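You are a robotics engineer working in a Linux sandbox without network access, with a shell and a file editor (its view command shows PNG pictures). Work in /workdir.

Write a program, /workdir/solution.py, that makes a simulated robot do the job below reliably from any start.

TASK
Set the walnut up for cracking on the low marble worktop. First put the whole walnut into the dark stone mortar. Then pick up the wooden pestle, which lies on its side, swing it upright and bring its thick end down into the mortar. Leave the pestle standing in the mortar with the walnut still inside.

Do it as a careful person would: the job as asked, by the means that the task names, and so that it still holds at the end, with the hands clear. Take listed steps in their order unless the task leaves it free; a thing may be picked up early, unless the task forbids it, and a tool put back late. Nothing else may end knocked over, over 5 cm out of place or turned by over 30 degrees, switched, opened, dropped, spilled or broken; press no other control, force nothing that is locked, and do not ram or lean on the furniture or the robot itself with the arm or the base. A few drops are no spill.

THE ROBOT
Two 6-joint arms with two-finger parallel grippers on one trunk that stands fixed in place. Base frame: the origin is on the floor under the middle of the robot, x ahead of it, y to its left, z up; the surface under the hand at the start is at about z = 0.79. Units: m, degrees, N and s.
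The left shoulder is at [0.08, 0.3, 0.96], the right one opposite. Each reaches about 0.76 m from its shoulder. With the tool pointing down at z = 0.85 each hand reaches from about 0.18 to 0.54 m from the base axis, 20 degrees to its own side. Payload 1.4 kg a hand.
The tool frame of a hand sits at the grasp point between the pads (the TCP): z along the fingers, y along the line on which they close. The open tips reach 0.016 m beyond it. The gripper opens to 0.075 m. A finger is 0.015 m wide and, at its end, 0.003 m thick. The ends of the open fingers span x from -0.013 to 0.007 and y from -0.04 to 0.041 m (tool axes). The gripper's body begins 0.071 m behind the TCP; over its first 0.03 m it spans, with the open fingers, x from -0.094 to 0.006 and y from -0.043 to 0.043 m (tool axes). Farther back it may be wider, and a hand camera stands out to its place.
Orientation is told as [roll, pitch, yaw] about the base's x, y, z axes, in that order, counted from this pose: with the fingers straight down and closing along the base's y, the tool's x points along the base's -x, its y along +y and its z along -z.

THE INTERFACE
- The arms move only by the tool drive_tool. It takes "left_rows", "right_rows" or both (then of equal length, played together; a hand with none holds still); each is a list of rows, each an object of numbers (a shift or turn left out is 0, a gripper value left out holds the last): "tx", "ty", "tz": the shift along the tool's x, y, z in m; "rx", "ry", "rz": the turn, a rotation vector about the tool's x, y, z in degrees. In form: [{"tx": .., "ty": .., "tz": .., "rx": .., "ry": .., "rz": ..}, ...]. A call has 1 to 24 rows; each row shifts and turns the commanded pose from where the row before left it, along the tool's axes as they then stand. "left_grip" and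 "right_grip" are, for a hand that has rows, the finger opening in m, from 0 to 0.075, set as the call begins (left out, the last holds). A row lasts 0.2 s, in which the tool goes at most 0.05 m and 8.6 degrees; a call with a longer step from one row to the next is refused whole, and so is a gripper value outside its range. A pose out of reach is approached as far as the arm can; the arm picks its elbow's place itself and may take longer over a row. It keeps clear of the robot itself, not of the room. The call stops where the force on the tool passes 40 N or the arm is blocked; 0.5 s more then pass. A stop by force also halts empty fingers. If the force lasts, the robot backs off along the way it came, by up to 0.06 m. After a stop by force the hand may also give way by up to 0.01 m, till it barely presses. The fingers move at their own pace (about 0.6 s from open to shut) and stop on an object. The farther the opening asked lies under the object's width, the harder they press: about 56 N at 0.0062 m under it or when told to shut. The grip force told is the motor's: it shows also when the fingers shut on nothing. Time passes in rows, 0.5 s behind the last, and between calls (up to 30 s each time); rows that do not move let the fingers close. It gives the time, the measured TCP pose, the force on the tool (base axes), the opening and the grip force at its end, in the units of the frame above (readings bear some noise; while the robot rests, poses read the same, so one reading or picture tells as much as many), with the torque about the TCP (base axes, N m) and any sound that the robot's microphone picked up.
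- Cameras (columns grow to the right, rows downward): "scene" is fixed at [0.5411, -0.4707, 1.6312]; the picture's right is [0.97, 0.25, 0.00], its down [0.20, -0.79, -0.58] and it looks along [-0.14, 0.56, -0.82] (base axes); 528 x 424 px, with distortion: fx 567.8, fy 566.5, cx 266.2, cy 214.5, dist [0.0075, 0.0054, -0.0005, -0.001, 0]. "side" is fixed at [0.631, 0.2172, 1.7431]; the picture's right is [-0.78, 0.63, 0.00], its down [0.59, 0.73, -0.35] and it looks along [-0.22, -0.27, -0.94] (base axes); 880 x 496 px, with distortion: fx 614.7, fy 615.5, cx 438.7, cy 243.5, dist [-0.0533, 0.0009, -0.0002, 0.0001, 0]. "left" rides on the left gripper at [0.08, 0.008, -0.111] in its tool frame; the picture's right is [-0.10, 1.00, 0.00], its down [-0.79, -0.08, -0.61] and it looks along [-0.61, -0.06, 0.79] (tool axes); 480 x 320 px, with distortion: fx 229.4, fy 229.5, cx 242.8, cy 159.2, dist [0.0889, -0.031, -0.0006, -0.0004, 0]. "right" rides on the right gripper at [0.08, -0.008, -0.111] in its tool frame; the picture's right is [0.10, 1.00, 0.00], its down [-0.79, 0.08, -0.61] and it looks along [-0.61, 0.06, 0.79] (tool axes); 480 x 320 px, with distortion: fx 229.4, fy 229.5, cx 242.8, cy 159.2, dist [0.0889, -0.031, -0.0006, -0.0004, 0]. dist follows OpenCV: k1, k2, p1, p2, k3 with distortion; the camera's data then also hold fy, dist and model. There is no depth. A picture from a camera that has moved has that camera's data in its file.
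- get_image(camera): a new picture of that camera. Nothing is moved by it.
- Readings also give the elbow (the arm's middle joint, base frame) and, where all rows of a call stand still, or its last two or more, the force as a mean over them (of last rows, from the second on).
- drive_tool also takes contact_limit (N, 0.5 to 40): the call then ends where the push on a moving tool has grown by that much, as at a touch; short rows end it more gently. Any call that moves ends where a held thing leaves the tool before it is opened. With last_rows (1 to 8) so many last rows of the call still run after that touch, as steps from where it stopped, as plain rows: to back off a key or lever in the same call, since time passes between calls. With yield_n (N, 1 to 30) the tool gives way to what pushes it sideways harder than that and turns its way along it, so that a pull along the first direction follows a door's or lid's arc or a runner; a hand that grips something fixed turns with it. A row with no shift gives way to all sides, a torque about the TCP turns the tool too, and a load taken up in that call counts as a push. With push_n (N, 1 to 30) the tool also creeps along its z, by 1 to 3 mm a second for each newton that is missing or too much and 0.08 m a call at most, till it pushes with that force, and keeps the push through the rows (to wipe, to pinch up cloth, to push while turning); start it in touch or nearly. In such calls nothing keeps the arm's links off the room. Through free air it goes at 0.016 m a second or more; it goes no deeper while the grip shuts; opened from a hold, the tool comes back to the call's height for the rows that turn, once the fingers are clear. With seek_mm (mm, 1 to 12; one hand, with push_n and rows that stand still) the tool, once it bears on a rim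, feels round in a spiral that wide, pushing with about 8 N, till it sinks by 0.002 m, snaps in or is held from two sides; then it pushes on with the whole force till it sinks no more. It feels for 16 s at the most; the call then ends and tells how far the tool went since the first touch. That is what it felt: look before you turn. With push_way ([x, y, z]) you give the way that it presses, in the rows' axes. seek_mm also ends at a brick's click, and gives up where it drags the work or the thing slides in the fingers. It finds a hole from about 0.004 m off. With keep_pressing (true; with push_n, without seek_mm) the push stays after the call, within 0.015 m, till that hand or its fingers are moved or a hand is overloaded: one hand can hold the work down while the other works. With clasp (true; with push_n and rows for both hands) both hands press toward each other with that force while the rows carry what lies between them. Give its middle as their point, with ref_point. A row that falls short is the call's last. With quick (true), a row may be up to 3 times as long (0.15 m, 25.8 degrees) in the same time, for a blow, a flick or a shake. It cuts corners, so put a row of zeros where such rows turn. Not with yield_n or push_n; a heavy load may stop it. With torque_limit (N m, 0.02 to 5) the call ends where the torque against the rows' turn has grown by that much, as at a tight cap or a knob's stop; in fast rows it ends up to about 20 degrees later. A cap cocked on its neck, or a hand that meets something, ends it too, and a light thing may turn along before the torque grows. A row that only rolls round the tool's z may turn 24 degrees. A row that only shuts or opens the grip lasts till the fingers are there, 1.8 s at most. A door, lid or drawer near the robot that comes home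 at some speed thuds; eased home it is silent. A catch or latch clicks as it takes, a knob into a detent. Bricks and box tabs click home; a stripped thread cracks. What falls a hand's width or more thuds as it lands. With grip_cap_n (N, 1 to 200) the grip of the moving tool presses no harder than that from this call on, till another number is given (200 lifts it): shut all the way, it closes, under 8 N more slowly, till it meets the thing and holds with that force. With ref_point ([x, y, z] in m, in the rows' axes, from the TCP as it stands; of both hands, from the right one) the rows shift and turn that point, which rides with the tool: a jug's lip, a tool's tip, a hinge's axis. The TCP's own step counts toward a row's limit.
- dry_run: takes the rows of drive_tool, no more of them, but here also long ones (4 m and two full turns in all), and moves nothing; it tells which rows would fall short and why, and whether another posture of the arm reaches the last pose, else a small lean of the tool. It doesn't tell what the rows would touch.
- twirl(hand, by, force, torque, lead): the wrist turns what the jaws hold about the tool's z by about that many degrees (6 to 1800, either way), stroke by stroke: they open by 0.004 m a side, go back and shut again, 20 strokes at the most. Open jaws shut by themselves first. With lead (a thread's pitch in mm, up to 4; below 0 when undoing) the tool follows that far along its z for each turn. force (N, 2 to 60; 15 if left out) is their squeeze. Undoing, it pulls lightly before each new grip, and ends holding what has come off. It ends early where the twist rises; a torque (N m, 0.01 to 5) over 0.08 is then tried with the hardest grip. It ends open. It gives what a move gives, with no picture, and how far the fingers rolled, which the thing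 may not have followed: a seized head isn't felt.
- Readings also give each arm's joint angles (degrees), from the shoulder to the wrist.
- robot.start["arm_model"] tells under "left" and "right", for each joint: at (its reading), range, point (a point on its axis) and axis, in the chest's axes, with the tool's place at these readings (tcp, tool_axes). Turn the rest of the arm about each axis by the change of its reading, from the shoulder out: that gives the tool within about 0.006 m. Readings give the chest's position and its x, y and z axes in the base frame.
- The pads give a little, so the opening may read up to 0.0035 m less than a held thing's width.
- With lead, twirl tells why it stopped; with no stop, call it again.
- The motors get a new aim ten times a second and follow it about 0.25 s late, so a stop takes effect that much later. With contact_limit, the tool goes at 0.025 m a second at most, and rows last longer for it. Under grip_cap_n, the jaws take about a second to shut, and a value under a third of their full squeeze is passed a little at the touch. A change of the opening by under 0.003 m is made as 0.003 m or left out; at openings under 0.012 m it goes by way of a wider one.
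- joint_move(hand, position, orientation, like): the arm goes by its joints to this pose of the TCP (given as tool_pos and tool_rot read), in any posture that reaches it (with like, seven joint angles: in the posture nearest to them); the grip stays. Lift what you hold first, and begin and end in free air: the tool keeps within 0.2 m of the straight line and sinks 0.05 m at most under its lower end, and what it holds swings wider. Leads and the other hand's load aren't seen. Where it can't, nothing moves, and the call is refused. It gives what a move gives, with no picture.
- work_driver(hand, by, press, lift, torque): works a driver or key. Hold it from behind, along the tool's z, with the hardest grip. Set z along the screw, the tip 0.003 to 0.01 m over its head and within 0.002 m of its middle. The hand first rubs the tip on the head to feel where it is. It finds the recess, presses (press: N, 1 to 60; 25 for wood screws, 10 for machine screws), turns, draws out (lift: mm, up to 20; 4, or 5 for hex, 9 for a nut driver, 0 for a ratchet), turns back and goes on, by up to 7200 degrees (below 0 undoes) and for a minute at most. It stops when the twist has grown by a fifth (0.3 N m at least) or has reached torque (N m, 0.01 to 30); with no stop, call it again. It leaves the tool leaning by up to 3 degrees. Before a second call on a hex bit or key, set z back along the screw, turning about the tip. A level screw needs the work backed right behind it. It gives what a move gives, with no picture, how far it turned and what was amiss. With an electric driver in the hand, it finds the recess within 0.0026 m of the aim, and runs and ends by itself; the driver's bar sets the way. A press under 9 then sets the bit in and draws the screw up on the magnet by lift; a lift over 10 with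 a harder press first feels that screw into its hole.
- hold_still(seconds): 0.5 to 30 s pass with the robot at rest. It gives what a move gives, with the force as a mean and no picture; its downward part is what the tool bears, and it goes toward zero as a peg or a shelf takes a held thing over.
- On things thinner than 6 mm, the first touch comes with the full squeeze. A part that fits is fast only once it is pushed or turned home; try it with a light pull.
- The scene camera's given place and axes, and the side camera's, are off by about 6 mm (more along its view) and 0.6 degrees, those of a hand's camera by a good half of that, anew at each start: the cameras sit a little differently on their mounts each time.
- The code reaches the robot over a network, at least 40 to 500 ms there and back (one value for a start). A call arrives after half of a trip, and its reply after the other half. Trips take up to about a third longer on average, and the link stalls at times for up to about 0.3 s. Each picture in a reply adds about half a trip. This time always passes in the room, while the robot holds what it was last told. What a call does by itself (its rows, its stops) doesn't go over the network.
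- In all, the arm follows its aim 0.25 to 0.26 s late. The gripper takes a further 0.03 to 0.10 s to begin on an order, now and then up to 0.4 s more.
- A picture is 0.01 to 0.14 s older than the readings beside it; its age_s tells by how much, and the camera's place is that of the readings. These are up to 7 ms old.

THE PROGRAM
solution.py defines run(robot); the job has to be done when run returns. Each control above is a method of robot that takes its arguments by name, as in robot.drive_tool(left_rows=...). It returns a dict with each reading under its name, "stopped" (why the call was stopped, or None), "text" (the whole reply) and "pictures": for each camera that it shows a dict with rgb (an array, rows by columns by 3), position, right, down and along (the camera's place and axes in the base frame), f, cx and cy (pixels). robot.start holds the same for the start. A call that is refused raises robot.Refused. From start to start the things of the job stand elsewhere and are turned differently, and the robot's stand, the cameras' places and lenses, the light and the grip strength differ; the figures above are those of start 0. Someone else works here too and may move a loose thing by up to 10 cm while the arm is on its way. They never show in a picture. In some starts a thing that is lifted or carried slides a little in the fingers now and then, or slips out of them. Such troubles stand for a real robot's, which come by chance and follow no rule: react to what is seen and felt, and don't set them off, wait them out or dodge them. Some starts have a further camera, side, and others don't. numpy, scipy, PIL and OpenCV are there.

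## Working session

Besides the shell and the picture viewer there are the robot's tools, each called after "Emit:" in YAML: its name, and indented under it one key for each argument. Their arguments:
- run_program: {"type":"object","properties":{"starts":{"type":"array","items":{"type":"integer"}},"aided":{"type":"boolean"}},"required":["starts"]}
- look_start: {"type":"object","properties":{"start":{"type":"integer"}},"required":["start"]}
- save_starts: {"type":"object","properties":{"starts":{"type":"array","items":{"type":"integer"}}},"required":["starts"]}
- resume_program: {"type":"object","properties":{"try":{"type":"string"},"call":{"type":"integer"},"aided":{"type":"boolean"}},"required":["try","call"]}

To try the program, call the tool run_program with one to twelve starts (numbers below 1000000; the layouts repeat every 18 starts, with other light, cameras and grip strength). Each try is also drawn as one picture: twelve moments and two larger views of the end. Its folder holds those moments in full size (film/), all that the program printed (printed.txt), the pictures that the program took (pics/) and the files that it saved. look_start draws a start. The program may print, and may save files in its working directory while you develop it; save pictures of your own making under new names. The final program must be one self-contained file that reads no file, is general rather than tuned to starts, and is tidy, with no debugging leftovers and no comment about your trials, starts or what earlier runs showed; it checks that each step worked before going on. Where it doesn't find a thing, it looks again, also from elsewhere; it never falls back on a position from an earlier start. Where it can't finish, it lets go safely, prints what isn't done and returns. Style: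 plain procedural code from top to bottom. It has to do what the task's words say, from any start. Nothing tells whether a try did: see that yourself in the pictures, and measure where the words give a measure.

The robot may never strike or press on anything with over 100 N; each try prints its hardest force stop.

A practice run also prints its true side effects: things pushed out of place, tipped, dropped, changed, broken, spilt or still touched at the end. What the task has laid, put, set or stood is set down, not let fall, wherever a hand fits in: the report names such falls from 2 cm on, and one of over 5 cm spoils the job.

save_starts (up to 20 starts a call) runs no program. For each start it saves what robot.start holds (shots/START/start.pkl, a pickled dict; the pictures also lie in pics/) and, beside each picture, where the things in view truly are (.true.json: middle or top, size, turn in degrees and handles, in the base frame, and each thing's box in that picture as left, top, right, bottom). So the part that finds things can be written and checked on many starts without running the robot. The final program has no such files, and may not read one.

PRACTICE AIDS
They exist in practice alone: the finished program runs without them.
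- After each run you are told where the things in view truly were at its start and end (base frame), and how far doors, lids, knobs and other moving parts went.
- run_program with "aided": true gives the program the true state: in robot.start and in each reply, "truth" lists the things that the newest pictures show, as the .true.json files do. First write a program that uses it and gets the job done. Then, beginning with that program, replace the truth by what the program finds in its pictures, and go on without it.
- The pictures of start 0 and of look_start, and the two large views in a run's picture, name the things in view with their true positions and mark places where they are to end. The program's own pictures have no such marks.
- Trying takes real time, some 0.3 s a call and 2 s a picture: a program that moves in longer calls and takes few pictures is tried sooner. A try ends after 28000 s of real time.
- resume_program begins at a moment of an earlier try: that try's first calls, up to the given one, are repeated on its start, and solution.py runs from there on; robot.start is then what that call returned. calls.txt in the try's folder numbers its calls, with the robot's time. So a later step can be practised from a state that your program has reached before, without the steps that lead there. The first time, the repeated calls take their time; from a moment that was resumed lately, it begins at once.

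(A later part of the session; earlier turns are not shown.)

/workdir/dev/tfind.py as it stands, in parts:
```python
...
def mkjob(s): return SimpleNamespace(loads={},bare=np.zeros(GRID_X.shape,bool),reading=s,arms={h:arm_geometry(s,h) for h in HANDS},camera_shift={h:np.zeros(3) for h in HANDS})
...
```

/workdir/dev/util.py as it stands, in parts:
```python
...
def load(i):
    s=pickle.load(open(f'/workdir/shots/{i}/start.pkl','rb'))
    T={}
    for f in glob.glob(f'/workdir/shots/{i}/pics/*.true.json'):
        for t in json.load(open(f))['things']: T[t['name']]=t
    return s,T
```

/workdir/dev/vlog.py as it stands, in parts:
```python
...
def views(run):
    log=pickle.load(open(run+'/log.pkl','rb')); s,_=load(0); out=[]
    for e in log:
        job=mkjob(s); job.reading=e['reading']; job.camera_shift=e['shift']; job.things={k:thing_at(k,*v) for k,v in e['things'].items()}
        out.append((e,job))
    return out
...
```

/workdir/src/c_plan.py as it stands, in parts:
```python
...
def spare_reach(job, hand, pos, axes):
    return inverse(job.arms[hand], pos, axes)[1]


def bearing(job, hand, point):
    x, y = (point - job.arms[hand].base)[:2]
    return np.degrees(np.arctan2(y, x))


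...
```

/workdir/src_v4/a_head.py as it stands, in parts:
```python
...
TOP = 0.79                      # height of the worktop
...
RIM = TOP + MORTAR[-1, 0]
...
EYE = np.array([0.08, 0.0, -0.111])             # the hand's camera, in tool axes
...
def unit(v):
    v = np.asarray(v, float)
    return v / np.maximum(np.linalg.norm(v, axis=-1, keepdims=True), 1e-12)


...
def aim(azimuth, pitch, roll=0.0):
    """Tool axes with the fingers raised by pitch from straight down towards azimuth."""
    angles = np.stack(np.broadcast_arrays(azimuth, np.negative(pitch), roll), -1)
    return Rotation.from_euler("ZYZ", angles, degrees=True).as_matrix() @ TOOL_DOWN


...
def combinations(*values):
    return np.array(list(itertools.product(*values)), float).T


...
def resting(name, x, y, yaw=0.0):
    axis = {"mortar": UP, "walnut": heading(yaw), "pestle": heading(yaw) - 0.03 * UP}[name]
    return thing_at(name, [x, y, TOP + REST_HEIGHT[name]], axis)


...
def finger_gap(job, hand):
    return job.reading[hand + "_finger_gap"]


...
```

```bash
cd /workdir; cat > dev/t20.py <<'EOF'
import sys,glob,re; sys.path.insert(0,'dev')
from vlog import *
rows=[]
for f in sorted(glob.glob('runs/01[1-7]*/log.pkl')):
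    run=f[:-8]; L=open(run+'/trace.txt').read().split('\n'); V=None
    for i,l in enumerate(L):
        m=re.match(r'close (?:none )?#(\d+)( mortar)?',l)
        if not m: continue
        V=V or views(run); e,job=V[int(m.group(1))]; hand=e['camera']
        if not m.group(2) and not ('none' in l and finger_gap(job,hand)<.035): continue
        mo=job.things['mortar'].middle+[0,0,.05]; d=mo-e['picture']['position']
        q=re.search(r'q .*strain',l)
        rows.append((np.degrees(np.arccos(-unit(d)[2])),run[5:],int(m.group(1)),mo[:2].round(2),round(np.linalg.norm(d),2),q.group(0) if q else 'NONE'))
for r in sorted(rows,key=lambda r:r[0]): print('%.0f'%r[0],*r[1:])
EOF
python3 dev/t20.py | awk 'NR%2==0 || $1>58' | cut -c1-110
python3 - <<'EOF'
import sys; sys.path.insert(0,'/workdir/dev')
import os; os.chdir('/workdir')
from tfind import *
exec(open('src/c_plan.py').read())
s,T=load(0); job=mkjob(s)
for x,y in ((.6,0),(.65,0),(.69,0),(.72,0),(.755,.024),(.8,0)):
  job.things={'mortar':resting('mortar',x,y)}; point=np.array([x,y,TOP+.108]); hand='left'
  swing,pitch,far=combinations((-30,-15,0,15,30),range(0,76,5),np.arange(.22,.45,.03))
  axes=aim(bearing(job,hand,point)+swing,pitch); ray=axes@unit([-.38,0,.92]); pos=point-far[:,None]*ray-axes@EYE
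  off=np.degrees(np.arccos(-ray[:,2])); good=(spare_reach(job,hand,pos,axes)>6)&(pos[:,2]>RIM+.03)
  print(x,[(round(f,2),int(off[good&(far==f)].min())) for f in np.unique(far).tolist() if (good&(far==f)).any()])
EOF
```

```text
36 014_start40004 7 [ 0.47 -0.04] 0.22 q 0.65 seen 0.72 fill 0.85 apart 0.72 strain
37 016_start274113 10 [ 0.47 -0.11] 0.23 q 0.71 seen 0.76 fill 0.92 apart 0.88 strain
38 017_start342002 37 [ 0.44 -0.04] 0.27 q 0.81 seen 0.87 fill 0.79 apart 0.97 strain
38 011_start17 22 [ 0.46 -0.02] 0.22 q 0.72 seen 0.83 fill 0.79 apart 0.88 strain
41 013_start20 9 [ 0.44 -0.03] 0.23 q 0.70 seen 0.84 fill 0.81 apart 0.89 strain
42 011_start16 8 [ 0.55 -0.18] 0.22 q 0.86 seen 0.70 fill 0.90 apart 0.85 strain
42 016_start7342 9 [ 0.55 -0.17] 0.23 q 0.84 seen 0.74 fill 0.89 apart 0.87 strain
43 017_start120600 8 [ 0.46 -0.  ] 0.22 q 0.73 seen 0.85 fill 0.84 apart 0.82 strain
45 015_start40013 7 [ 0.48 -0.01] 0.23 q 0.66 seen 0.84 fill 0.89 apart 0.84 strain
52 016_start702391 9 [ 0.61 -0.16] 0.22 q 0.83 seen 0.72 fill 0.92 apart 0.88 strain
53 017_start452703 7 [ 0.61 -0.07] 0.22 q 0.79 seen 0.71 fill 0.93 apart 0.86 strain
58 017_start784805 7 [ 0.61 -0.03] 0.22 q 0.68 seen 0.77 fill 0.85 apart 0.88 strain
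59 014_start40001 7 [ 0.63 -0.01] 0.23 q 0.61 seen 0.74 fill 0.89 apart 0.85 strain
62 015_start40003 7 [ 0.66 -0.03] 0.22 q 0.72 seen 0.62 fill 0.94 apart 0.89 strain
62 016_start511 9 [ 0.65 -0.04] 0.22 q 0.73 seen 0.70 fill 0.95 apart 0.88 strain
63 014_start40006 13 [ 0.69 -0.12] 0.22 q 0.75 seen 0.68 fill 0.98 apart 0.88 strain
63 011_start10 9 [ 0.69 -0.12] 0.22 q 0.87 seen 0.68 fill 0.99 apart 0.99 strain
63 011_start15 8 [0.61 0.02] 0.22 q 0.86 seen 0.69 fill 0.97 apart 0.92 strain
63 016_start967075 9 [ 0.65 -0.05] 0.22 q 0.77 seen 0.73 fill 0.96 apart 0.89 strain
63 014_start40003 7 [ 0.66 -0.03] 0.22 q 0.71 seen 0.64 fill 0.95 apart 0.89 strain
63 017_start231301 8 [ 0.66 -0.03] 0.22 q 0.77 seen 0.66 fill 0.94 apart 0.90 strain
63 017_start171010 7 [ 0.68 -0.11] 0.22 q 0.78 seen 0.70 fill 0.99 apart 0.90 strain
64 015_start40011 15 [0.61 0.02] 0.22 q 0.87 seen 0.64 fill 0.98 apart 0.92 strain
64 016_start18205 9 [ 0.65 -0.03] 0.22 q 0.69 seen 0.66 fill 0.91 apart 0.90 strain
64 016_start93417 9 [0.62 0.02] 0.22 q 0.79 seen 0.69 fill 0.98 apart 0.89 strain
64 012_start28 7 [ 0.68 -0.12] 0.22 q 0.76 seen 0.67 fill 0.99 apart 0.88 strain
64 017_start895506 7 [0.65 0.01] 0.22 q 0.80 seen 0.65 fill 0.99 apart 0.99 strain
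65 014_start40008 13 [ 0.67 -0.04] 0.22 q 0.48 seen 0.58 fill 0.98 apart 0.89 strain
68 017_start281711 10 [ 0.69 -0.03] 0.22 q 0.61 seen 0.65 fill 1.00 apart 0.75 strain
68 016_start590664 9 [ 0.7  -0.05] 0.22 q 0.65 seen 0.65 fill 0.99 apart 0.73 strain
68 012_start29 9 [ 0.69 -0.02] 0.22 NONE
68 012_start29 11 [ 0.68 -0.03] 0.21 q 0.53 seen 0.64 fill 0.97 apart 0.72 strain
68 012_start29 7 [ 0.69 -0.02] 0.22 NONE
68 011_start14 8 [ 0.69 -0.01] 0.22 q 0.57 seen 0.69 fill 0.98 apart 0.72 strain
68 011_start11 8 [ 0.68 -0.04] 0.22 q 0.62 seen 0.69 fill 0.98 apart 0.74 strain
68 011_start12 8 [ 0.71 -0.05] 0.22 q 0.71 seen 0.65 fill 0.99 apart 0.73 strain
69 013_start19 10 [ 0.67 -0.04] 0.22 q 0.62 seen 0.63 fill 0.98 apart 0.88 strain
69 016_start481237 9 [ 0.67 -0.03] 0.22 q 0.66 seen 0.59 fill 0.98 apart 0.82 strain
69 015_start40010 23 [ 0.69 -0.01] 0.24 q 0.73 seen 0.70 fill 0.96 apart 0.80 strain
70 015_start40008 13 [ 0.7  -0.04] 0.24 q 0.54 seen 0.68 fill 0.97 apart 0.76 strain
72 017_start392414 55 [ 0.7  -0.01] 0.22 NONE
73 017_start392414 45 [ 0.7  -0.01] 0.22 NONE
73 017_start392414 7 [ 0.7  -0.01] 0.22 NONE
73 017_start392414 71 [ 0.7  -0.01] 0.22 NONE
73 017_start392414 9 [ 0.7  -0.01] 0.22 NONE
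73 017_start392414 11 [ 0.7  -0.01] 0.22 NONE
73 017_start392414 61 [ 0.7  -0.01] 0.22 NONE
73 017_start392414 39 [ 0.7  -0.01] 0.22 NONE
73 017_start392414 43 [ 0.7  -0.01] 0.22 NONE
73 017_start392414 23 [ 0.7  -0.01] 0.22 NONE
73 017_start392414 73 [ 0.7  -0.01] 0.22 NONE
73 017_start392414 41 [ 0.7  -0.01] 0.22 NONE
73 017_start392414 59 [ 0.7  -0.01] 0.22 NONE
73 017_start392414 13 [ 0.7  -0.01] 0.22 NONE
73 017_start392414 57 [ 0.7  -0.01] 0.22 NONE
73 017_start392414 29 [ 0.7  -0.01] 0.22 NONE
73 017_start392414 27 [ 0.7  -0.01] 0.22 NONE
73 017_start392414 75 [ 0.7  -0.01] 0.22 q 0.48 seen 0.63 fill 0.98 apart 0.67 strain
74 017_start392414 25 [ 0.7  -0.01] 0.22 NONE
77 017_start674104 21 [0.75 0.03] 0.22 q 0.52 seen 0.60 fill 1.00 apart 0.61 strain
78 017_start674104 13 [0.75 0.03] 0.22 NONE
78 017_start674104 11 [0.75 0.03] 0.22 NONE
78 013_start22 9 [0.75 0.02] 0.22 q 0.50 seen 0.67 fill 1.00 apart 0.61 strain
78 017_start674104 7 [0.75 0.03] 0.22 NONE
78 017_start674104 9 [0.75 0.03] 0.22 NONE
82 016_start845518 9 [0.76 0.02] 0.22 q 0.58 seen 0.68 fill 1.00 apart 0.85 strain
82 017_start563404 7 [0.76 0.02] 0.22 q 0.60 seen 0.70 fill 1.00 apart 0.76 strain
83 016_start845518 16 [0.76 0.02] 0.22 q 0.52 seen 0.72 fill 0.99 apart 0.82 strain
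87 011_start17 11 [ 0.47 -0.01] 0.32 q 0.57 seen 0.81 fill 1.00 apart 0.83 strain
0.6 [(0.22, 57), (0.25, 57), (0.28, 52), (0.31, 52), (0.34, 52), (0.37, 52), (0.4, 52), (0.43, 52)]
0.65 [(0.22, 62), (0.25, 62), (0.28, 57), (0.31, 57), (0.34, 57), (0.37, 57), (0.4, 57), (0.43, 57)]
0.69 [(0.22, 72), (0.25, 67), (0.28, 62), (0.31, 62), (0.34, 62), (0.37, 57), (0.4, 57), (0.43, 57)]
0.72 [(0.22, 72), (0.25, 72), (0.28, 67), (0.31, 67), (0.34, 62), (0.37, 62), (0.4, 62), (0.43, 57)]
0.755 [(0.22, 77), (0.25, 72), (0.28, 72), (0.31, 67), (0.34, 67), (0.37, 62), (0.4, 62), (0.43, 62)]
0.8 [(0.25, 82), (0.28, 77), (0.31, 72), (0.34, 72), (0.37, 67), (0.4, 67), (0.43, 67)]
```

```bash
cd /workdir; grep -v "^  travel" runs/017_start342002/trace.txt | cut -c1-175 | sed -n 28,150p
```

```text
release 0.8595502526946366 [0.864, 15.0, 0.0, 0.007, 20.0] [ 0.4384 -0.033   0.8718]
    c19 t22 r n2  -> [0.4293, -0.041, 0.9532] [0.0, -14.5, 34.9] gap 0.0277 F[-3.7, -3.4, -1.0] 
still? right 0.001 #10 mortar [ 0.4418 -0.0313  0.8513] [ 0.02 -0.05  1.  ] q 0.79 seen 0.78 fill 0.91 apart 0.90 strain 0.2 
still? scene 0.001 #10 mortar [ 0.4367 -0.0411  0.8491] [-0.  0.  1.] q 1.00 seen 0.72 fill 0.98 apart 0.96 strain 0.2 
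    c22 t24 r n5  -> [0.4353, -0.0348, 0.9219] [0.0, -15.5, 35.1] gap 0.0277 F[1.7, 0.9, 1.9] 
    c23 t26 r n5  -> [0.4373, -0.0332, 0.8955] [0.0, -15.3, 35.1] gap 0.0277 F[-0.3, 0.3, 1.2] 
    c24 t27 r n4  -> [0.4377, -0.0325, 0.8719] [0.0, -15.1, 35.3] gap 0.0277 F[0.2, 0.0, 1.8] 
at release
    c25 t29 r n4 {'right_grip': 0.038, 'grip_cap_n': 200} -> [0.4389, -0.0341, 0.8717] [-0.4, -15.1, 35.2] gap 0.0377 F[1.0, -0.2, 2.0] 
    c26 t31 r n10  -> [0.4289, -0.0405, 0.9546] [0.2, -13.4, 35.3] gap 0.0377 F[-1.9, -2.4, -2.3] 
    c27 t34 r n12  -> [0.407, -0.2977, 0.9419] [0.9, -10.2, 0.5] gap 0.0377 F[5.4, 1.2, 1.5] 
TRUE survey #11
scene #11 mortar [ 0.4367 -0.0408  0.8486] [-0.  0.  1.] q 0.98 seen 1.00 fill 0.93 apart 0.97 strain 1.1 
located False #11 mortar [ 0.4367 -0.0408  0.848 ] [0. 0. 1.] q 0.00 
scene #11 pestle [0.5449 0.1533 0.8062] [ 1.    0.01 -0.03] q 0.64 seen 1.00 fill 0.73 apart 1.00 strain 0.1 
located False #11 pestle [0.5449 0.1533 0.8065] [ 1.    0.01 -0.03] q 0.00 
inside [-0.009  0.015 -0.012] 0.87 0.91
located True #11 walnut [ 0.4277 -0.0258  0.836 ] [1. 0. 0.] q 0.00 
    c29 t39 l n14  -> [0.5002, 0.1673, 0.9451] [0.1, -10.7, -16.8] gap 0.0750 F[-9.9, 3.6, -2.7] 
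close #12 pestle [0.5384 0.1555 0.7999] [ 0.99  0.01 -0.1 ] q 0.97 seen 0.84 fill 0.92 apart 0.99 strain 1.7 
grasp (-inf, None) False
    c31 t41 l n4 {'left_grip': 0.06, 'grip_cap_n': 200} -> [0.5003, 0.1676, 0.9441] [0.0, -10.5, -16.8] gap 0.0601 F[-3.2, 0.4, -1.1] 
    c32 t42 l n3  -> [0.5246, 0.1551, 0.8586] [-0.2, -10.0, 0.3] gap 0.0601 F[6.5, -1.7, 1.8] 
still? scene 0.000 #13 mortar [ 0.4364 -0.0411  0.8484] [-0. -0.  1.] q 0.92 seen 1.00 fill 0.92 apart 0.97 strain 0.1 
follow #14 pestle [0.5483 0.1545 0.8015] [ 0.99  0.01 -0.12] q 0.87 seen 0.82 fill 0.91 apart 0.98 strain 0.7 
    c35 t44 l n4  -> [0.5316, 0.1534, 0.8258] [0.0, -9.0, 0.3] gap 0.0601 F[-7.3, 2.7, 0.5] 
loose 0.86 steady 0.69
follow #15 pestle [0.5521 0.1557 0.801 ] [ 0.99  0.02 -0.14] q 0.86 seen 0.85 fill 0.89 apart 0.98 strain 0.6 
    c37 t45 l n3  -> [0.5444, 0.1538, 0.8097] [-0.1, -10.4, 0.9] gap 0.0601 F[-5.3, 0.9, 1.2] 
loose 0.78 steady 0.75
follow #16 pestle [0.5522 0.1556 0.8016] [ 0.99  0.01 -0.14] q 0.75 seen 0.71 fill 0.90 apart 0.99 strain 0.3 
target [0.5427 0.1555 0.8084] [0.5444 0.1538 0.8097]
    c39 t49 l n4 {'left_grip': 0.0, 'grip_cap_n': 30} -> [0.5467, 0.1546, 0.8072] [0.1, -10.7, 1.0] gap 0.0274 F[0.6, -0.4, 1.4] 
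    c40 t50 l n5  -> [0.5545, 0.153, 0.8385] [-0.9, -14.1, 1.3] gap 0.0273 F[-6.6, 2.5, -3.3] 
[((0.79), 0), ((0.81), 1), ((0.78), 1), ((0.74), 5), ((0.03), 30)]
held #17 pestle [0.5607 0.1538 0.8323] [ 0.99  0.01 -0.1 ] q 0.81 seen 0.50 fill 0.92 apart 0.99 strain 1.1 
load [-0.0043  0.      0.0065] [-0.946 -0.     0.325] -> [-0.0045  0.0007  0.0075] [-0.939 -0.007  0.343]
rest [[0.5, 0.26, 0.81], 45.0, (3.06), np.float32(0.87)] [0.4743 0.2332 0.8121]
    c42 t54 l n14  -> [0.4759, 0.2306, 0.8532] [-1.5, -18.8, 45.5] gap 0.0263 F[-4.8, 0.9, 0.2] 
    c43 t58 l n18 {'push_n': 3, 'push_way': [0.322, 0.025, 0.946]} -> [0.4775, 0.231, 0.8065] [-1.7, -19.0, 45.7] gap 0.0263 F[0.0, 0.2, 2.9] 
laid
    c44 t60 l n4 {'left_grip': 0.034, 'grip_cap_n': 200} -> [0.4791, 0.231, 0.8065] [-2.0, -19.2, 46.0] gap 0.0342 F[0.2, -1.1, 1.2] 
    c45 t61 l n4 {'left_grip': 0.06, 'grip_cap_n': 200} -> [0.4787, 0.231, 0.8055] [-1.9, -19.1, 45.8] gap 0.0602 F[-1.1, 0.2, 1.0] 
    c46 t63 l n7  -> [0.4666, 0.2265, 0.8574] [-1.1, -18.3, 45.8] gap 0.0602 F[0.6, -0.2, -2.8] 
    c47 t66 l n10  -> [0.4592, 0.2381, 0.9488] [0.5, -1.1, -8.4] gap 0.0602 F[-9.9, 0.4, -3.0] 
close #18 pestle [0.4713 0.2323 0.807 ] [ 0.68  0.73 -0.04] q 0.96 seen 0.95 fill 0.91 apart 0.99 strain 0.3 
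grasp ((6.533333333333334), (0.128)) 4.999999999999992
    c49 t68 l n4 {'left_grip': 0.06, 'grip_cap_n': 200} -> [0.4594, 0.2382, 0.949] [0.6, -1.1, -8.4] gap 0.0602 F[-6.4, 1.0, -2.0] 
    c50 t70 l n8  -> [0.4947, 0.2556, 0.8653] [-0.1, 4.5, 46.2] gap 0.0602 F[-4.8, -0.7, 0.0] 
still? scene 0.000 #19 mortar [ 0.4364 -0.0411  0.8483] [-0. -0.  1.] q 0.93 seen 1.00 fill 0.92 apart 0.99 strain 0.1 
follow #20 pestle [0.4811 0.2281 0.8078] [ 0.69  0.72 -0.06] q 0.96 seen 0.53 fill 0.85 apart 1.00 strain 0.6 
    c53 t72 l n5  -> [0.5009, 0.2531, 0.832] [0.0, 5.2, 46.5] gap 0.0602 F[-11.1, -0.4, 0.2] 
loose 0.91 steady 0.92
follow #21 pestle [0.4828 0.2264 0.8081] [ 0.7   0.71 -0.06] q 0.92 seen 0.48 fill 0.87 apart 1.00 strain 0.2 
    c55 t74 l n3  -> [0.5051, 0.2483, 0.8149] [-0.2, 5.0, 46.0] gap 0.0602 F[-1.0, 0.5, 2.4] 
loose 0.88 steady 0.88
follow #22 pestle [0.4835 0.2258 0.8086] [ 0.69  0.72 -0.06] q 0.88 seen 0.43 fill 0.85 apart 1.00 strain 0.3 
target [0.5044 0.2473 0.8127] [0.5051 0.2483 0.8149]
    c57 t77 l n4 {'left_grip': 0.0, 'grip_cap_n': 30} -> [0.5044, 0.2474, 0.8127] [0.0, 5.3, 45.9] gap 0.0224 F[-4.3, -0.2, 0.2] 
    c58 t78 l n5  -> [0.5142, 0.2474, 0.8422] [-2.8, 2.3, 45.8] gap 0.0224 F[-6.2, 0.4, -3.1] 
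[(np.float32(0.74), 0), (np.float32(0.85), 4), (np.float32(0.59), 3), (np.float32(0.09), 15), ((0.02), 30)]
held #23 pestle [0.4936 0.2268 0.8388] [ 0.7   0.71 -0.08] q 0.85 seen 0.25 fill 0.79 apart 1.00 strain 0.8 
load [ 0.0295 -0.      0.0069] [-1.     0.    -0.028] -> [0.029  0.0007 0.0046] [-0.999 -0.007  0.037]
stand 4.05 [30.0, -30.0, 18.0, 0.023] [-0.54  0.9  -0.  ]
    c60 t85 l n24  -> [0.4209, -0.017, 1.1971] [-139.9, -76.4, 127.8] gap 0.0224 F[2.7, -2.7, 0.3] 
    c61 t87 l n7  -> [0.4288, -0.0561, 1.0901] [172.0, -86.8, 175.6] gap 0.0224 F[-1.6, 2.4, -1.6] 
still? scene 0.000 #24 mortar [ 0.4364 -0.041   0.8483] [-0. -0.  1.] q 0.92 seen 0.87 fill 0.92 apart 0.95 strain 0.1 
    c63 t91 r n17  -> [0.3032, -0.199, 1.006] [-0.2, -50.0, 48.8] gap 0.0377 F[1.0, -0.2, 3.3] 
from hand #25 mortar [ 0.4424 -0.0341  0.8637] [-0.05 -0.05  1.  ] q 0.91 seen 1.00 fill 0.98 apart 1.00 strain 1.4 
sighted #25 pestle [ 0.4087 -0.0621  1.0748] [-0.03  0.01  1.  ] q 0.70 seen 0.55 fill 0.70 apart 0.65 strain 3.7 
sighted #25 pestle [ 0.4101 -0.0635  1.0777] [-0.03  0.01  1.  ] q 0.71 seen 0.59 fill 0.70 apart 0.65 strain 2.6 
sighted #25 pestle [ 0.4124 -0.0624  1.0374] [-0.06 -0.01  1.  ] q 0.46 seen 0.72 fill 0.55 apart 0.69 strain 2.0 
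  seen-kin [-25.  -7.  17.] tilt kin 1.4 seen 1.8
    c65 t93 l n5  -> [0.4611, -0.0495, 1.0572] [115.2, -88.5, -127.1] gap 0.0224 F[-3.5, 1.9, -4.4] 
    c66 t95 l n8  -> [0.464, -0.0564, 1.0068] [171.3, -88.5, 176.5] gap 0.0224 F[-0.2, -1.0, 1.6] 
    c67 t97 l n5  -> [0.4661, -0.0606, 0.9697] [164.6, -88.1, -176.8] gap 0.0224 F[-0.2, 0.4, 1.1] 
    c68 t102 l n20 {'push_n': 3, 'push_way': [0.999, -0.009, -0.032]} -> [0.4684, -0.0572, 0.9432] [170.2, -86.7, 179.0] gap 0.0224 F[-2.4, 1.7, 2.0] 
first touch [ 0.016 -0.025  0.013]
    c69 t104 l n12 {'push_n': 3, 'push_way': [0.998, -0.01, -0.057]} -> [0.467, -0.053, 0.9329] [178.0, -86.2, 171.2] gap 0.0224 F[-2.4, 2.5, 4.3] 
slid [ 0.016 -0.022  0.003]
    c70 t106 l n7  -> [0.4811, -0.0811, 0.9305] [65.9, -75.5, -77.4] gap 0.0224 F[-1.4, 3.4, 0.0] 
leaned
    c71 t108 l n4 {'left_grip': 0.03, 'grip_cap_n': 200} -> [0.4808, -0.0818, 0.9305] [65.7, -75.6, -77.2] gap 0.0303 F[-0.1, 2.3, 0.3] 
    c72 t110 l n4 {'left_grip': 0.06, 'grip_cap_n': 200} -> [0.4802, -0.0825, 0.9293] [65.1, -75.2, -77.0] gap 0.0603 F[-1.7, 3.7, -0.3] 
    c73 t112 l n7  -> [0.4357, -0.0888, 0.9693] [64.2, -74.6, -77.1] gap 0.0603 F[5.0, -5.8, -2.1] 
let go
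    c74 t117 l n24  -> [0.4423, 0.2666, 0.9445] [7.6, -21.4, -9.2] gap 0.0603 F[2.4, -1.1, -1.5] 
    c75 t118 l n3  -> [0.3945, 0.3047, 0.9512] [0.6, -9.4, 0.3] gap 0.0603 F[-3.8, -0.5, -3.7] 
    c76 t122 r n17  -> [0.4071, -0.2966, 0.942] [0.7, -11.0, 1.0] gap 0.0377 F[-7.3, 0.3, -3.4] 
TRUE survey #26
scene #26 mortar [ 0.4368 -0.0411  0.8488] [-0. -0.  1.] q 0.94 seen 1.00 fill 0.89 apart 0.98 strain 1.5 
located False #26 mortar [ 0.4368 -0.0411  0.848 ] [0. 0. 1.] q 0.00 
    c78 t126 r n12  -> [0.3389, -0.1127, 1.0204] [0.3, -34.2, 33.6] gap 0.0377 F[0.6, -0.6, 0.2] 
from hand #27 mortar [ 0.4416 -0.0287  0.8587] [-0.03 -0.05  1.  ] q 0.90 seen 0.93 fill 0.89 apart 0.98 strain 1.5 
    c80 t129 r n12  -> [0.4065, -0.2996, 0.9427] [0.2, -10.8, 0.6] gap 0.0377 F[-1.9, 0.1, 0.2] 
right #27 pestle [0.7752 0.067  0.8061] [ 0.97  0.25 -0.03] q 1.00 seen 0.33 fill 0.76 apart 1.00 strain 0.1 
standing? [0.53 0.55] #27 pestle [ 0.4655 -0.076   0.9151] [ 0.1  -0.22  0.97] q 0.53 
located False #27 pestle [0.7752 0.067  0.8065] [ 0.97  0.25 -0.03] q 0.00 
    c81 t134 r n18  -> [0.4038, -0.0266, 0.9869] [9.7, 2.8, -70.3] gap 0.0377 F[-4.8, -4.0, -2.1] 
from hand #28 mortar [ 0.4415 -0.0295  0.8545] [-0.02 -0.03  1.  ] q 0.94 seen 0.82 fill 0.82 apart 0.99 strain 1.7 
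inside [-0.003  0.015 -0.012] 0.35 0.73
    c84 t139 r n18  -> [0.404, -0.2974, 0.9377] [0.1, -9.4, -0.3] gap 0.0377 F[5.5, 0.4, 1.0] 
located True #29 walnut [ 0.4338 -0.0261  0.836 ] [1. 0. 0.] q 0.00 
    c85 t143 r n15  -> [0.5999, -0.0274, 0.9536] [0.0, -40.9, 27.0] gap 0.0377 F[-8.1, -3.0, -1.1] 
close none #30
TROUBLE the pestle is no longer where it was seen
    c87 t146 r n14  -> [0.4114, -0.296, 0.9334] [0.1, -10.0, 0.7] gap 0.0377 F[6.6, 1.4, 1.6] 
TRUE survey #31
scene #31 mortar [ 0.4367 -0.041   0.8486] [-0.  0.  1.] q 0.89 seen 1.00 fill 0.82 apart 0.91 strain 0.2 
located False #31 mortar [ 0.4367 -0.041   0.848 ] [0. 0. 1.] q 0.00 
standing? [0.82 0.81] #31 pestle [ 0.4812 -0.0457  0.9137] [ 0.29 -0.03  0.96] q 0.81 
located True #31 pestle [ 0.4812 -0.0457  0.9137] [ 0.29 -0.03  0.96] q 0.81 
    c89 t150 r n12  -> [0.334, -0.1125, 1.025] [0.6, -34.5, 33.6] gap 0.0377 F[2.7, 0.5, 2.2] 
from hand #32 mortar [ 0.4419 -0.0283  0.8583] [-0.02 -0.05  1.  ] q 0.89 seen 0.98 fill 0.87 apart 0.97 strain 1.6 
    c91 t154 r n12  -> [0.4063, -0.2995, 0.9435] [0.2, -11.0, 0.3] gap 0.0377 F[-4.6, 0.5, -3.0] 
right #32 pestle [0.7968 0.1494 0.8175] [-0.89 -0.46 -0.05] q 0.94 seen 0.39 fill 0.81 apart 0.91 strain 0.5 
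standing? [0.82 0.85] #32 pestle [ 0.4812 -0.0457  0.9137] [ 0.29 -0.03  0.96] q 0.82 
located True #32 pestle [ 0.4812 -0.0457  0.9137] [ 0.29 -0.03  0.96] q 0.82 
inside [-0.003  0.018 -0.012] 0.61 0.34
    c92 t158 l n15  -> [0.3863, 0.0054, 1.0268] [-0.6, -20.7, -41.9] gap 0.0603 F[2.2, -1.4, 2.0] 
close #33 mortar [ 0.4318 -0.0228  0.8409] [ 0.08 -0.03  1.  ] q 0.90 seen 0.78 fill 0.84 apart 0.94 strain 1.7 
grasp ((6.393455450029261), (0.14)) 85.07097672038705
    c94 t161 l n4 {'left_grip': 0.075, 'grip_cap_n': 200} -> [0.3866, 0.0053, 1.0267] [-0.5, -20.5, -41.9] gap 0.0750 F[-2.9, 3.0, -2.7] 
```

View /workdir/runs/017_start342002/film.png

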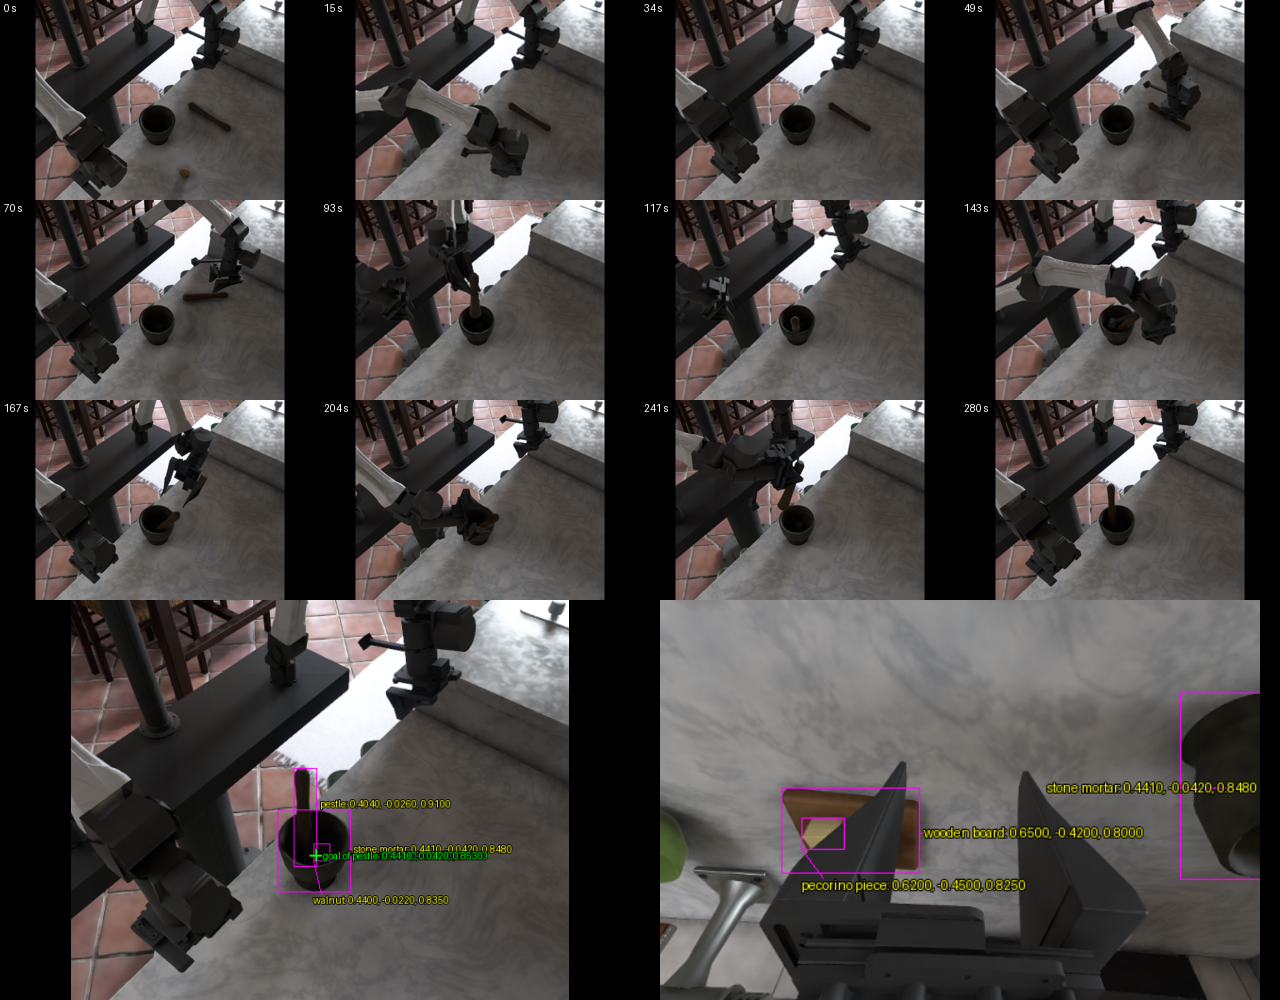

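```bash
cd /workdir; python3 - <<'EOF'
import glob,re
S=[];N=[]
for f in sorted(glob.glob('runs/01[5-7]*/trace.txt')):
    let=False
    L=open(f).read().split('\n')
    for i,l in enumerate(L):
        if l.startswith('let go'): let=True
        if l.startswith('TRUE let go'): let=True
        m=re.match(r'standing\? \[\s*(\S+)\s+(\S+)\s*\] #(\d+)',l)
        if m: (S if let else N).append((min(float(m.group(1)),float(m.group(2))),m.group(1),m.group(2),f[5:-10],m.group(3)))
print('after let go',len(S)); [print('  ',s) for s in sorted(S)[:10]]
print('before',len(N)); [print('  ',s) for s in sorted(N)[::-1][:14]]
print('lying fits from hands / weak')
for f in sorted(glob.glob('runs/01[3-7]*/trace.txt')):
    for l in open(f):
        m=re.match(r'(left|right|scene|side) #\d+ (pestle|walnut) .* seen (\S+)',l)
        if m and (m.group(1) in('left','right') or float(m.group(3))<.6): print(f[5:-10],l.strip()[:170])
EOF
```

```text
after let go 34
   (0.53, '0.53', '0.55', '017_start342002', '27')
   (0.65, '0.65', '0.77', '017_start281711', '35')
   (0.7, '0.7', '0.87', '017_start392414', '95')
   (0.72, '0.72', '0.97', '015_start40010', '57')
   (0.73, '0.73', '0.73', '015_start40012', '28')
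   (0.75, '0.75', '0.91', '016_start702391', '35')
   (0.76, '0.76', '0.88', '016_start590664', '35')
   (0.78, '0.78', '0.93', '016_start481237', '36')
   (0.78, '0.8', '0.78', '015_start40005', '51')
   (0.79, '0.79', '0.89', '016_start152008', '28')
before 52
   (0.94, '0.97', '0.94', '015_start40008', '41')
   (0.94, '0.95', '0.94', '015_start40008', '35')
   (0.93, '0.95', '0.93', '015_start40008', '38')
   (0.91, '0.91', '0.93', '015_start40010', '45')
   (0.9, '0.9', '0.91', '015_start40008', '42')
   (0.9, '0.9', '0.9', '015_start40012', '19')
   (0.89, '0.89', '0.91', '015_start40012', '18')
   (0.88, '0.91', '0.88', '015_start40008', '39')
   (0.87, '0.87', '0.97', '015_start40005', '41')
   (0.86, '0.86', '0.94', '015_start40008', '36')
   (0.85, '0.85', '0.93', '015_start40010', '44')
   (0.84, '0.84', '0.98', '015_start40003', '30')
   (0.77, '0.77', '0.99', '015_start40003', '29')
   (0.77, '0.77', '0.98', '015_start40005', '42')
lying fits from hands / weak
013_start18 right #42 pestle [0.7051 0.1629 0.8322] [0.85 0.53 0.03] q 0.91 seen 0.51 fill 0.79 apart 0.80 strain 1.3 vs truth [196. 149. -83.]
013_start19 scene #41 pestle [0.578  0.1025 0.8053] [ 0.49 -0.87 -0.03] q 0.88 seen 0.38 fill 0.85 apart 1.00 strain 1.9 vs truth [ -62.  172. -110.]
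013_start23 scene #40 pestle [ 0.7121 -0.0695  0.806 ] [-0.86  0.51 -0.03] q 0.87 seen 0.35 fill 0.77 apart 1.00 strain 1.0 vs truth [  70.  -71. -109.]
014_start40001 left #24 pestle [0.4867 0.2436 0.8086] [ 0.72  0.7  -0.01] q 0.93 seen 0.99 fill 0.90 apart 0.98 strain 0.4 vs truth [4. 8. 2.]
014_start40002 scene #0 pestle [0.5434 0.1926 0.8065] [-0.99  0.1  -0.03] q 1.00 seen 0.53 fill 0.73 apart 1.00 strain 0.4 vs truth [-7. -7. -0.]
014_start40002 scene #7 pestle [0.5463 0.1913 0.8069] [-0.99  0.12 -0.03] q 0.97 seen 0.51 fill 0.77 apart 0.99 strain 1.3 vs truth [-4. -9. -0.]
014_start40003 right #42 pestle [0.8759 0.2115 0.8107] [ 0.61  0.79 -0.02] q 0.85 seen 0.40 fill 0.79 apart 0.93 strain 0.3 vs truth [ 221.  202. -102.]
014_start40005 right #2 pestle [0.5075 0.1022 0.8012] [ 1.   -0.05 -0.04] q 0.85 seen 0.53 fill 0.85 apart 0.90 strain 0.6 vs truth [ 7.  2. -6.]
014_start40005 right #11 pestle [0.5072 0.102  0.8012] [ 1.   -0.06 -0.03] q 0.91 seen 0.63 fill 0.89 apart 0.88 strain 0.5 vs truth [ 7.  2. -6.]
014_start40005 right #17 pestle [0.5069 0.1015 0.8019] [ 1.   -0.06 -0.03] q 0.85 seen 0.53 fill 0.86 apart 0.89 strain 0.6 vs truth [ 7.  1. -5.]
014_start40005 right #23 pestle [0.508  0.1019 0.8007] [ 1.   -0.05 -0.03] q 0.88 seen 0.52 fill 0.86 apart 0.88 strain 0.6 vs truth [ 8.  2. -6.]
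014_start40005 right #29 pestle [0.5068 0.1019 0.8011] [ 1.   -0.06 -0.03] q 0.89 seen 0.54 fill 0.86 apart 0.88 strain 0.5 vs truth [ 7.  2. -6.]
014_start40005 right #35 pestle [0.5079 0.1017 0.8021] [ 1.   -0.04 -0.03] q 0.85 seen 0.53 fill 0.86 apart 0.89 strain 0.5 vs truth [ 8.  2. -5.]
014_start40005 right #41 pestle [0.5073 0.1004 0.8021] [ 1.   -0.05 -0.03] q 0.89 seen 0.54 fill 0.87 apart 0.90 strain 0.5 vs truth [ 7.  0. -5.]
014_start40005 right #47 pestle [0.5075 0.1031 0.8001] [ 1.   -0.06 -0.03] q 0.87 seen 0.51 fill 0.85 apart 0.89 strain 0.7 vs truth [ 7.  3. -7.]
014_start40005 right #53 pestle [0.5074 0.1013 0.8017] [ 1.   -0.05 -0.03] q 0.87 seen 0.53 fill 0.87 apart 0.88 strain 0.5 vs truth [ 7.  1. -5.]
014_start40005 right #59 pestle [0.5076 0.0994 0.8027] [ 1.   -0.06 -0.03] q 0.88 seen 0.51 fill 0.88 apart 0.88 strain 0.6 vs truth [ 8. -1. -4.]
014_start40005 right #65 pestle [0.5079 0.1025 0.8   ] [ 1.   -0.06 -0.03] q 0.88 seen 0.54 fill 0.86 apart 0.90 strain 0.6 vs truth [ 8.  2. -7.]
014_start40005 right #71 pestle [0.5082 0.1027 0.8007] [ 1.   -0.05 -0.03] q 0.85 seen 0.53 fill 0.86 apart 0.91 strain 0.6 vs truth [ 8.  3. -6.]
014_start40007 left #18 walnut [0.7279 0.0778 0.8022] [ 0.99  0.16 -0.01] q 0.78 seen 0.82 fill 0.68 apart 0.93 strain 0.5 vs truth [959. 497. 787.]
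014_start40007 left #30 walnut [0.7274 0.0778 0.8022] [ 0.98  0.21 -0.01] q 0.72 seen 0.81 fill 0.69 apart 0.93 strain 0.4 vs truth [958. 497. 787.]
014_start40007 left #42 walnut [0.7269 0.0778 0.8026] [ 0.99  0.1  -0.01] q 0.74 seen 0.81 fill 0.67 apart 0.94 strain 0.4 vs truth [958. 497. 788.]
014_start40007 left #54 walnut [0.7294 0.0763 0.8014] [ 0.99  0.17 -0.01] q 0.74 seen 0.80 fill 0.68 apart 0.94 strain 0.6 vs truth [960. 495. 786.]
014_start40007 left #66 walnut [0.7259 0.0783 0.8028] [ 1.    0.08 -0.01] q 0.75 seen 0.81 fill 0.69 apart 0.94 strain 0.4 vs truth [957. 497. 788.]
014_start40007 left #78 walnut [0.7271 0.0779 0.8029] [ 1.    0.06 -0.01] q 0.70 seen 0.81 fill 0.67 apart 0.93 strain 0.4 vs truth [958. 497. 788.]
014_start40007 left #90 walnut [0.7269 0.0771 0.8027] [ 0.98  0.2  -0.01] q 0.72 seen 0.82 fill 0.67 apart 0.92 strain 0.4 vs truth [958. 496. 788.]
014_start40007 left #102 walnut [0.727  0.0773 0.8028] [ 0.99  0.12 -0.01] q 0.72 seen 0.80 fill 0.67 apart 0.94 strain 0.4 vs truth [958. 496. 788.]
014_start40007 left #114 walnut [0.7276 0.0769 0.8025] [ 0.98  0.18 -0.01] q 0.75 seen 0.81 fill 0.68 apart 0.93 strain 0.5 vs truth [959. 496. 787.]
014_start40007 left #126 walnut [0.7262 0.0775 0.8029] [ 0.97  0.24 -0.01] q 0.70 seen 0.81 fill 0.68 apart 0.94 strain 0.3 vs truth [957. 496. 788.]
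014_start40007 left #138 walnut [0.7261 0.0781 0.803 ] [ 1.    0.07 -0.01] q 0.69 seen 0.81 fill 0.67 apart 0.93 strain 0.4 vs truth [957. 497. 788.]
015_start40005 right #2 pestle [0.5074 0.1018 0.8016] [ 1.   -0.05 -0.04] q 0.87 seen 0.53 fill 0.85 apart 0.93 strain 0.6 vs truth [ 7.  2. -5.]
015_start40005 right #11 pestle [0.5076 0.1009 0.8014] [ 1.   -0.07 -0.03] q 0.91 seen 0.63 fill 0.87 apart 0.91 strain 0.6 vs truth [ 8.  1. -6.]
015_start40005 right #25 pestle [0.5073 0.1004 0.8022] [ 1.   -0.06 -0.03] q 0.91 seen 0.64 fill 0.87 apart 0.93 strain 0.5 vs truth [ 7.  0. -5.]
015_start40005 right #42 pestle [0.7313 0.1119 0.8114] [ 0.8   0.6  -0.02] q 0.95 seen 0.54 fill 0.78 apart 0.89 strain 0.3 vs truth [256. 190. -90.]
015_start40010 left #15 walnut [0.6201 0.0726 0.8112] [ 0.35  0.94 -0.01] q 0.98 seen 0.78 fill 0.92 apart 1.00 strain 0.8 vs truth [-3. -6.  7.]
015_start40010 scene #44 pestle [0.5747 0.0504 0.8065] [-0.93  0.37 -0.03] q 0.76 seen 0.40 fill 0.83 apart 0.94 strain 0.1 vs truth [-83.  64. -94.]
015_start40010 scene #45 pestle [0.5747 0.0504 0.8065] [-0.93  0.37 -0.03] q 0.76 seen 0.40 fill 0.83 apart 0.94 strain 0.1 vs truth [-83.  64. -94.]
015_start40010 scene #57 pestle [0.5883 0.1063 0.8062] [ 0.74 -0.67 -0.03] q 0.94 seen 0.47 fill 0.83 apart 0.98 strain 0.3 vs truth [ -75.   82. -107.]
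015_start40012 right #28 pestle [ 0.9024 -0.1127  0.8231] [-0.98 -0.17 -0.06] q 0.83 seen 0.87 fill 0.83 apart 0.71 strain 0.7 vs truth [311.  55. -89.]
016_start18205 side #35 pestle [ 0.7275 -0.0157  0.8065] [ 1.    0.07 -0.03] q 0.73 seen 0.34 fill 0.85 apart 0.98 strain 0.4
016_start366950 scene #35 pestle [0.5417 0.0875 0.8062] [-0.59 -0.8  -0.03] q 0.91 seen 0.53 fill 0.77 apart 1.00 strain 0.2
016_start590664 scene #35 pestle [ 0.7934 -0.1125  0.8056] [-0.74  0.67 -0.03] q 0.98 seen 0.42 fill 0.75 apart 1.00 strain 1.7
016_start845518 scene #51 pestle [0.8609 0.1607 0.8066] [ 0.64  0.77 -0.03] q 0.76 seen 0.53 fill 0.84 apart 0.98 strain 0.2
016_start967075 scene #34 pestle [0.6321 0.1158 0.8065] [ 0.11 -0.99 -0.03] q 0.90 seen 0.53 fill 0.86 apart 1.00 strain 0.2
017_start120600 scene #28 pestle [0.5385 0.11   0.8065] [ 0.62  0.78 -0.03] q 0.86 seen 0.43 fill 0.86 apart 1.00 strain 0.1
017_start171010 scene #27 pestle [0.575  0.0262 0.8064] [ 0.58 -0.82 -0.03] q 0.63 seen 0.53 fill 0.90 apart 0.98 strain 0.5
017_start231301 scene #12 pestle [0.582  0.1615 0.8067] [ 1.   -0.02 -0.03] q 0.99 seen 0.54 fill 0.88 apart 1.00 strain 1.3
017_start281711 scene #2 walnut [ 0.6496 -0.2272  0.8056] [-0.74  0.67  0.  ] q 1.00 seen 0.53 fill 0.78 apart 1.00 strain 0.8
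017_start342002 right #27 pestle [0.7752 0.067  0.8061] [ 0.97  0.25 -0.03] q 1.00 seen 0.33 fill 0.76 apart 1.00 strain 0.1
017_start342002 right #32 pestle [0.7968 0.1494 0.8175] [-0.89 -0.46 -0.05] q 0.94 seen 0.39 fill 0.81 apart 0.91 strain 0.5
017_start342002 right #36 pestle [0.8047 0.1478 0.8085] [ 0.85  0.52 -0.03] q 1.00 seen 0.35 fill 0.74 apart 0.96 strain 0.1
017_start342002 scene #45 pestle [0.3216 0.0574 0.8068] [ 0.67 -0.74 -0.03] q 1.00 seen 0.53 fill 0.75 apart 0.84 strain 0.3
017_start563404 right #22 walnut [ 0.6528 -0.324   0.805 ] [ 0.92 -0.39 -0.  ] q 0.93 seen 0.50 fill 0.84 apart 0.99 strain 0.4
017_start563404 right #35 walnut [ 0.6527 -0.3253  0.8051] [-0.41  0.91 -0.  ] q 0.94 seen 0.49 fill 0.84 apart 0.98 strain 0.4
017_start563404 right #48 walnut [ 0.6528 -0.3236  0.8048] [ 0.93 -0.37 -0.  ] q 0.92 seen 0.50 fill 0.85 apart 1.00 strain 0.4
017_start563404 right #61 walnut [ 0.6526 -0.3244  0.8053] [ 0.93 -0.35 -0.  ] q 0.91 seen 0.51 fill 0.86 apart 0.99 strain 0.3
017_start563404 right #74 walnut [ 0.6526 -0.3237  0.8052] [ 0.94 -0.33 -0.  ] q 0.88 seen 0.54 fill 0.82 apart 0.97 strain 0.4
017_start563404 right #87 walnut [ 0.6526 -0.3229  0.8053] [ 0.94 -0.34 -0.  ] q 0.89 seen 0.54 fill 0.83 apart 0.97 strain 0.3
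017_start563404 right #100 walnut [ 0.6534 -0.3236  0.8049] [ 0.95 -0.33 -0.  ] q 0.88 seen 0.54 fill 0.83 apart 0.97 strain 0.4
017_start563404 right #113 walnut [ 0.6521 -0.3229  0.8051] [ 0.91 -0.41 -0.  ] q 0.89 seen 0.53 fill 0.84 apart 0.97 strain 0.4
017_start563404 right #126 walnut [ 0.6521 -0.3245  0.8049] [ 0.95 -0.32 -0.  ] q 0.92 seen 0.52 fill 0.83 apart 0.99 strain 0.3
017_start563404 right #139 walnut [ 0.6524 -0.3238  0.8055] [ 0.96 -0.28  0.  ] q 0.91 seen 0.52 fill 0.84 apart 0.99 strain 0.4
017_start563404 right #152 walnut [ 0.6526 -0.3242  0.805 ] [ 0.95 -0.32 -0.  ] q 0.91 seen 0.51 fill 0.85 apart 1.00 strain 0.3
017_start674104 scene #14 walnut [0.4424 0.1439 0.8055] [ 0.96 -0.26  0.  ] q 1.00 seen 0.51 fill 0.87 apart 1.00 strain 0.3
```

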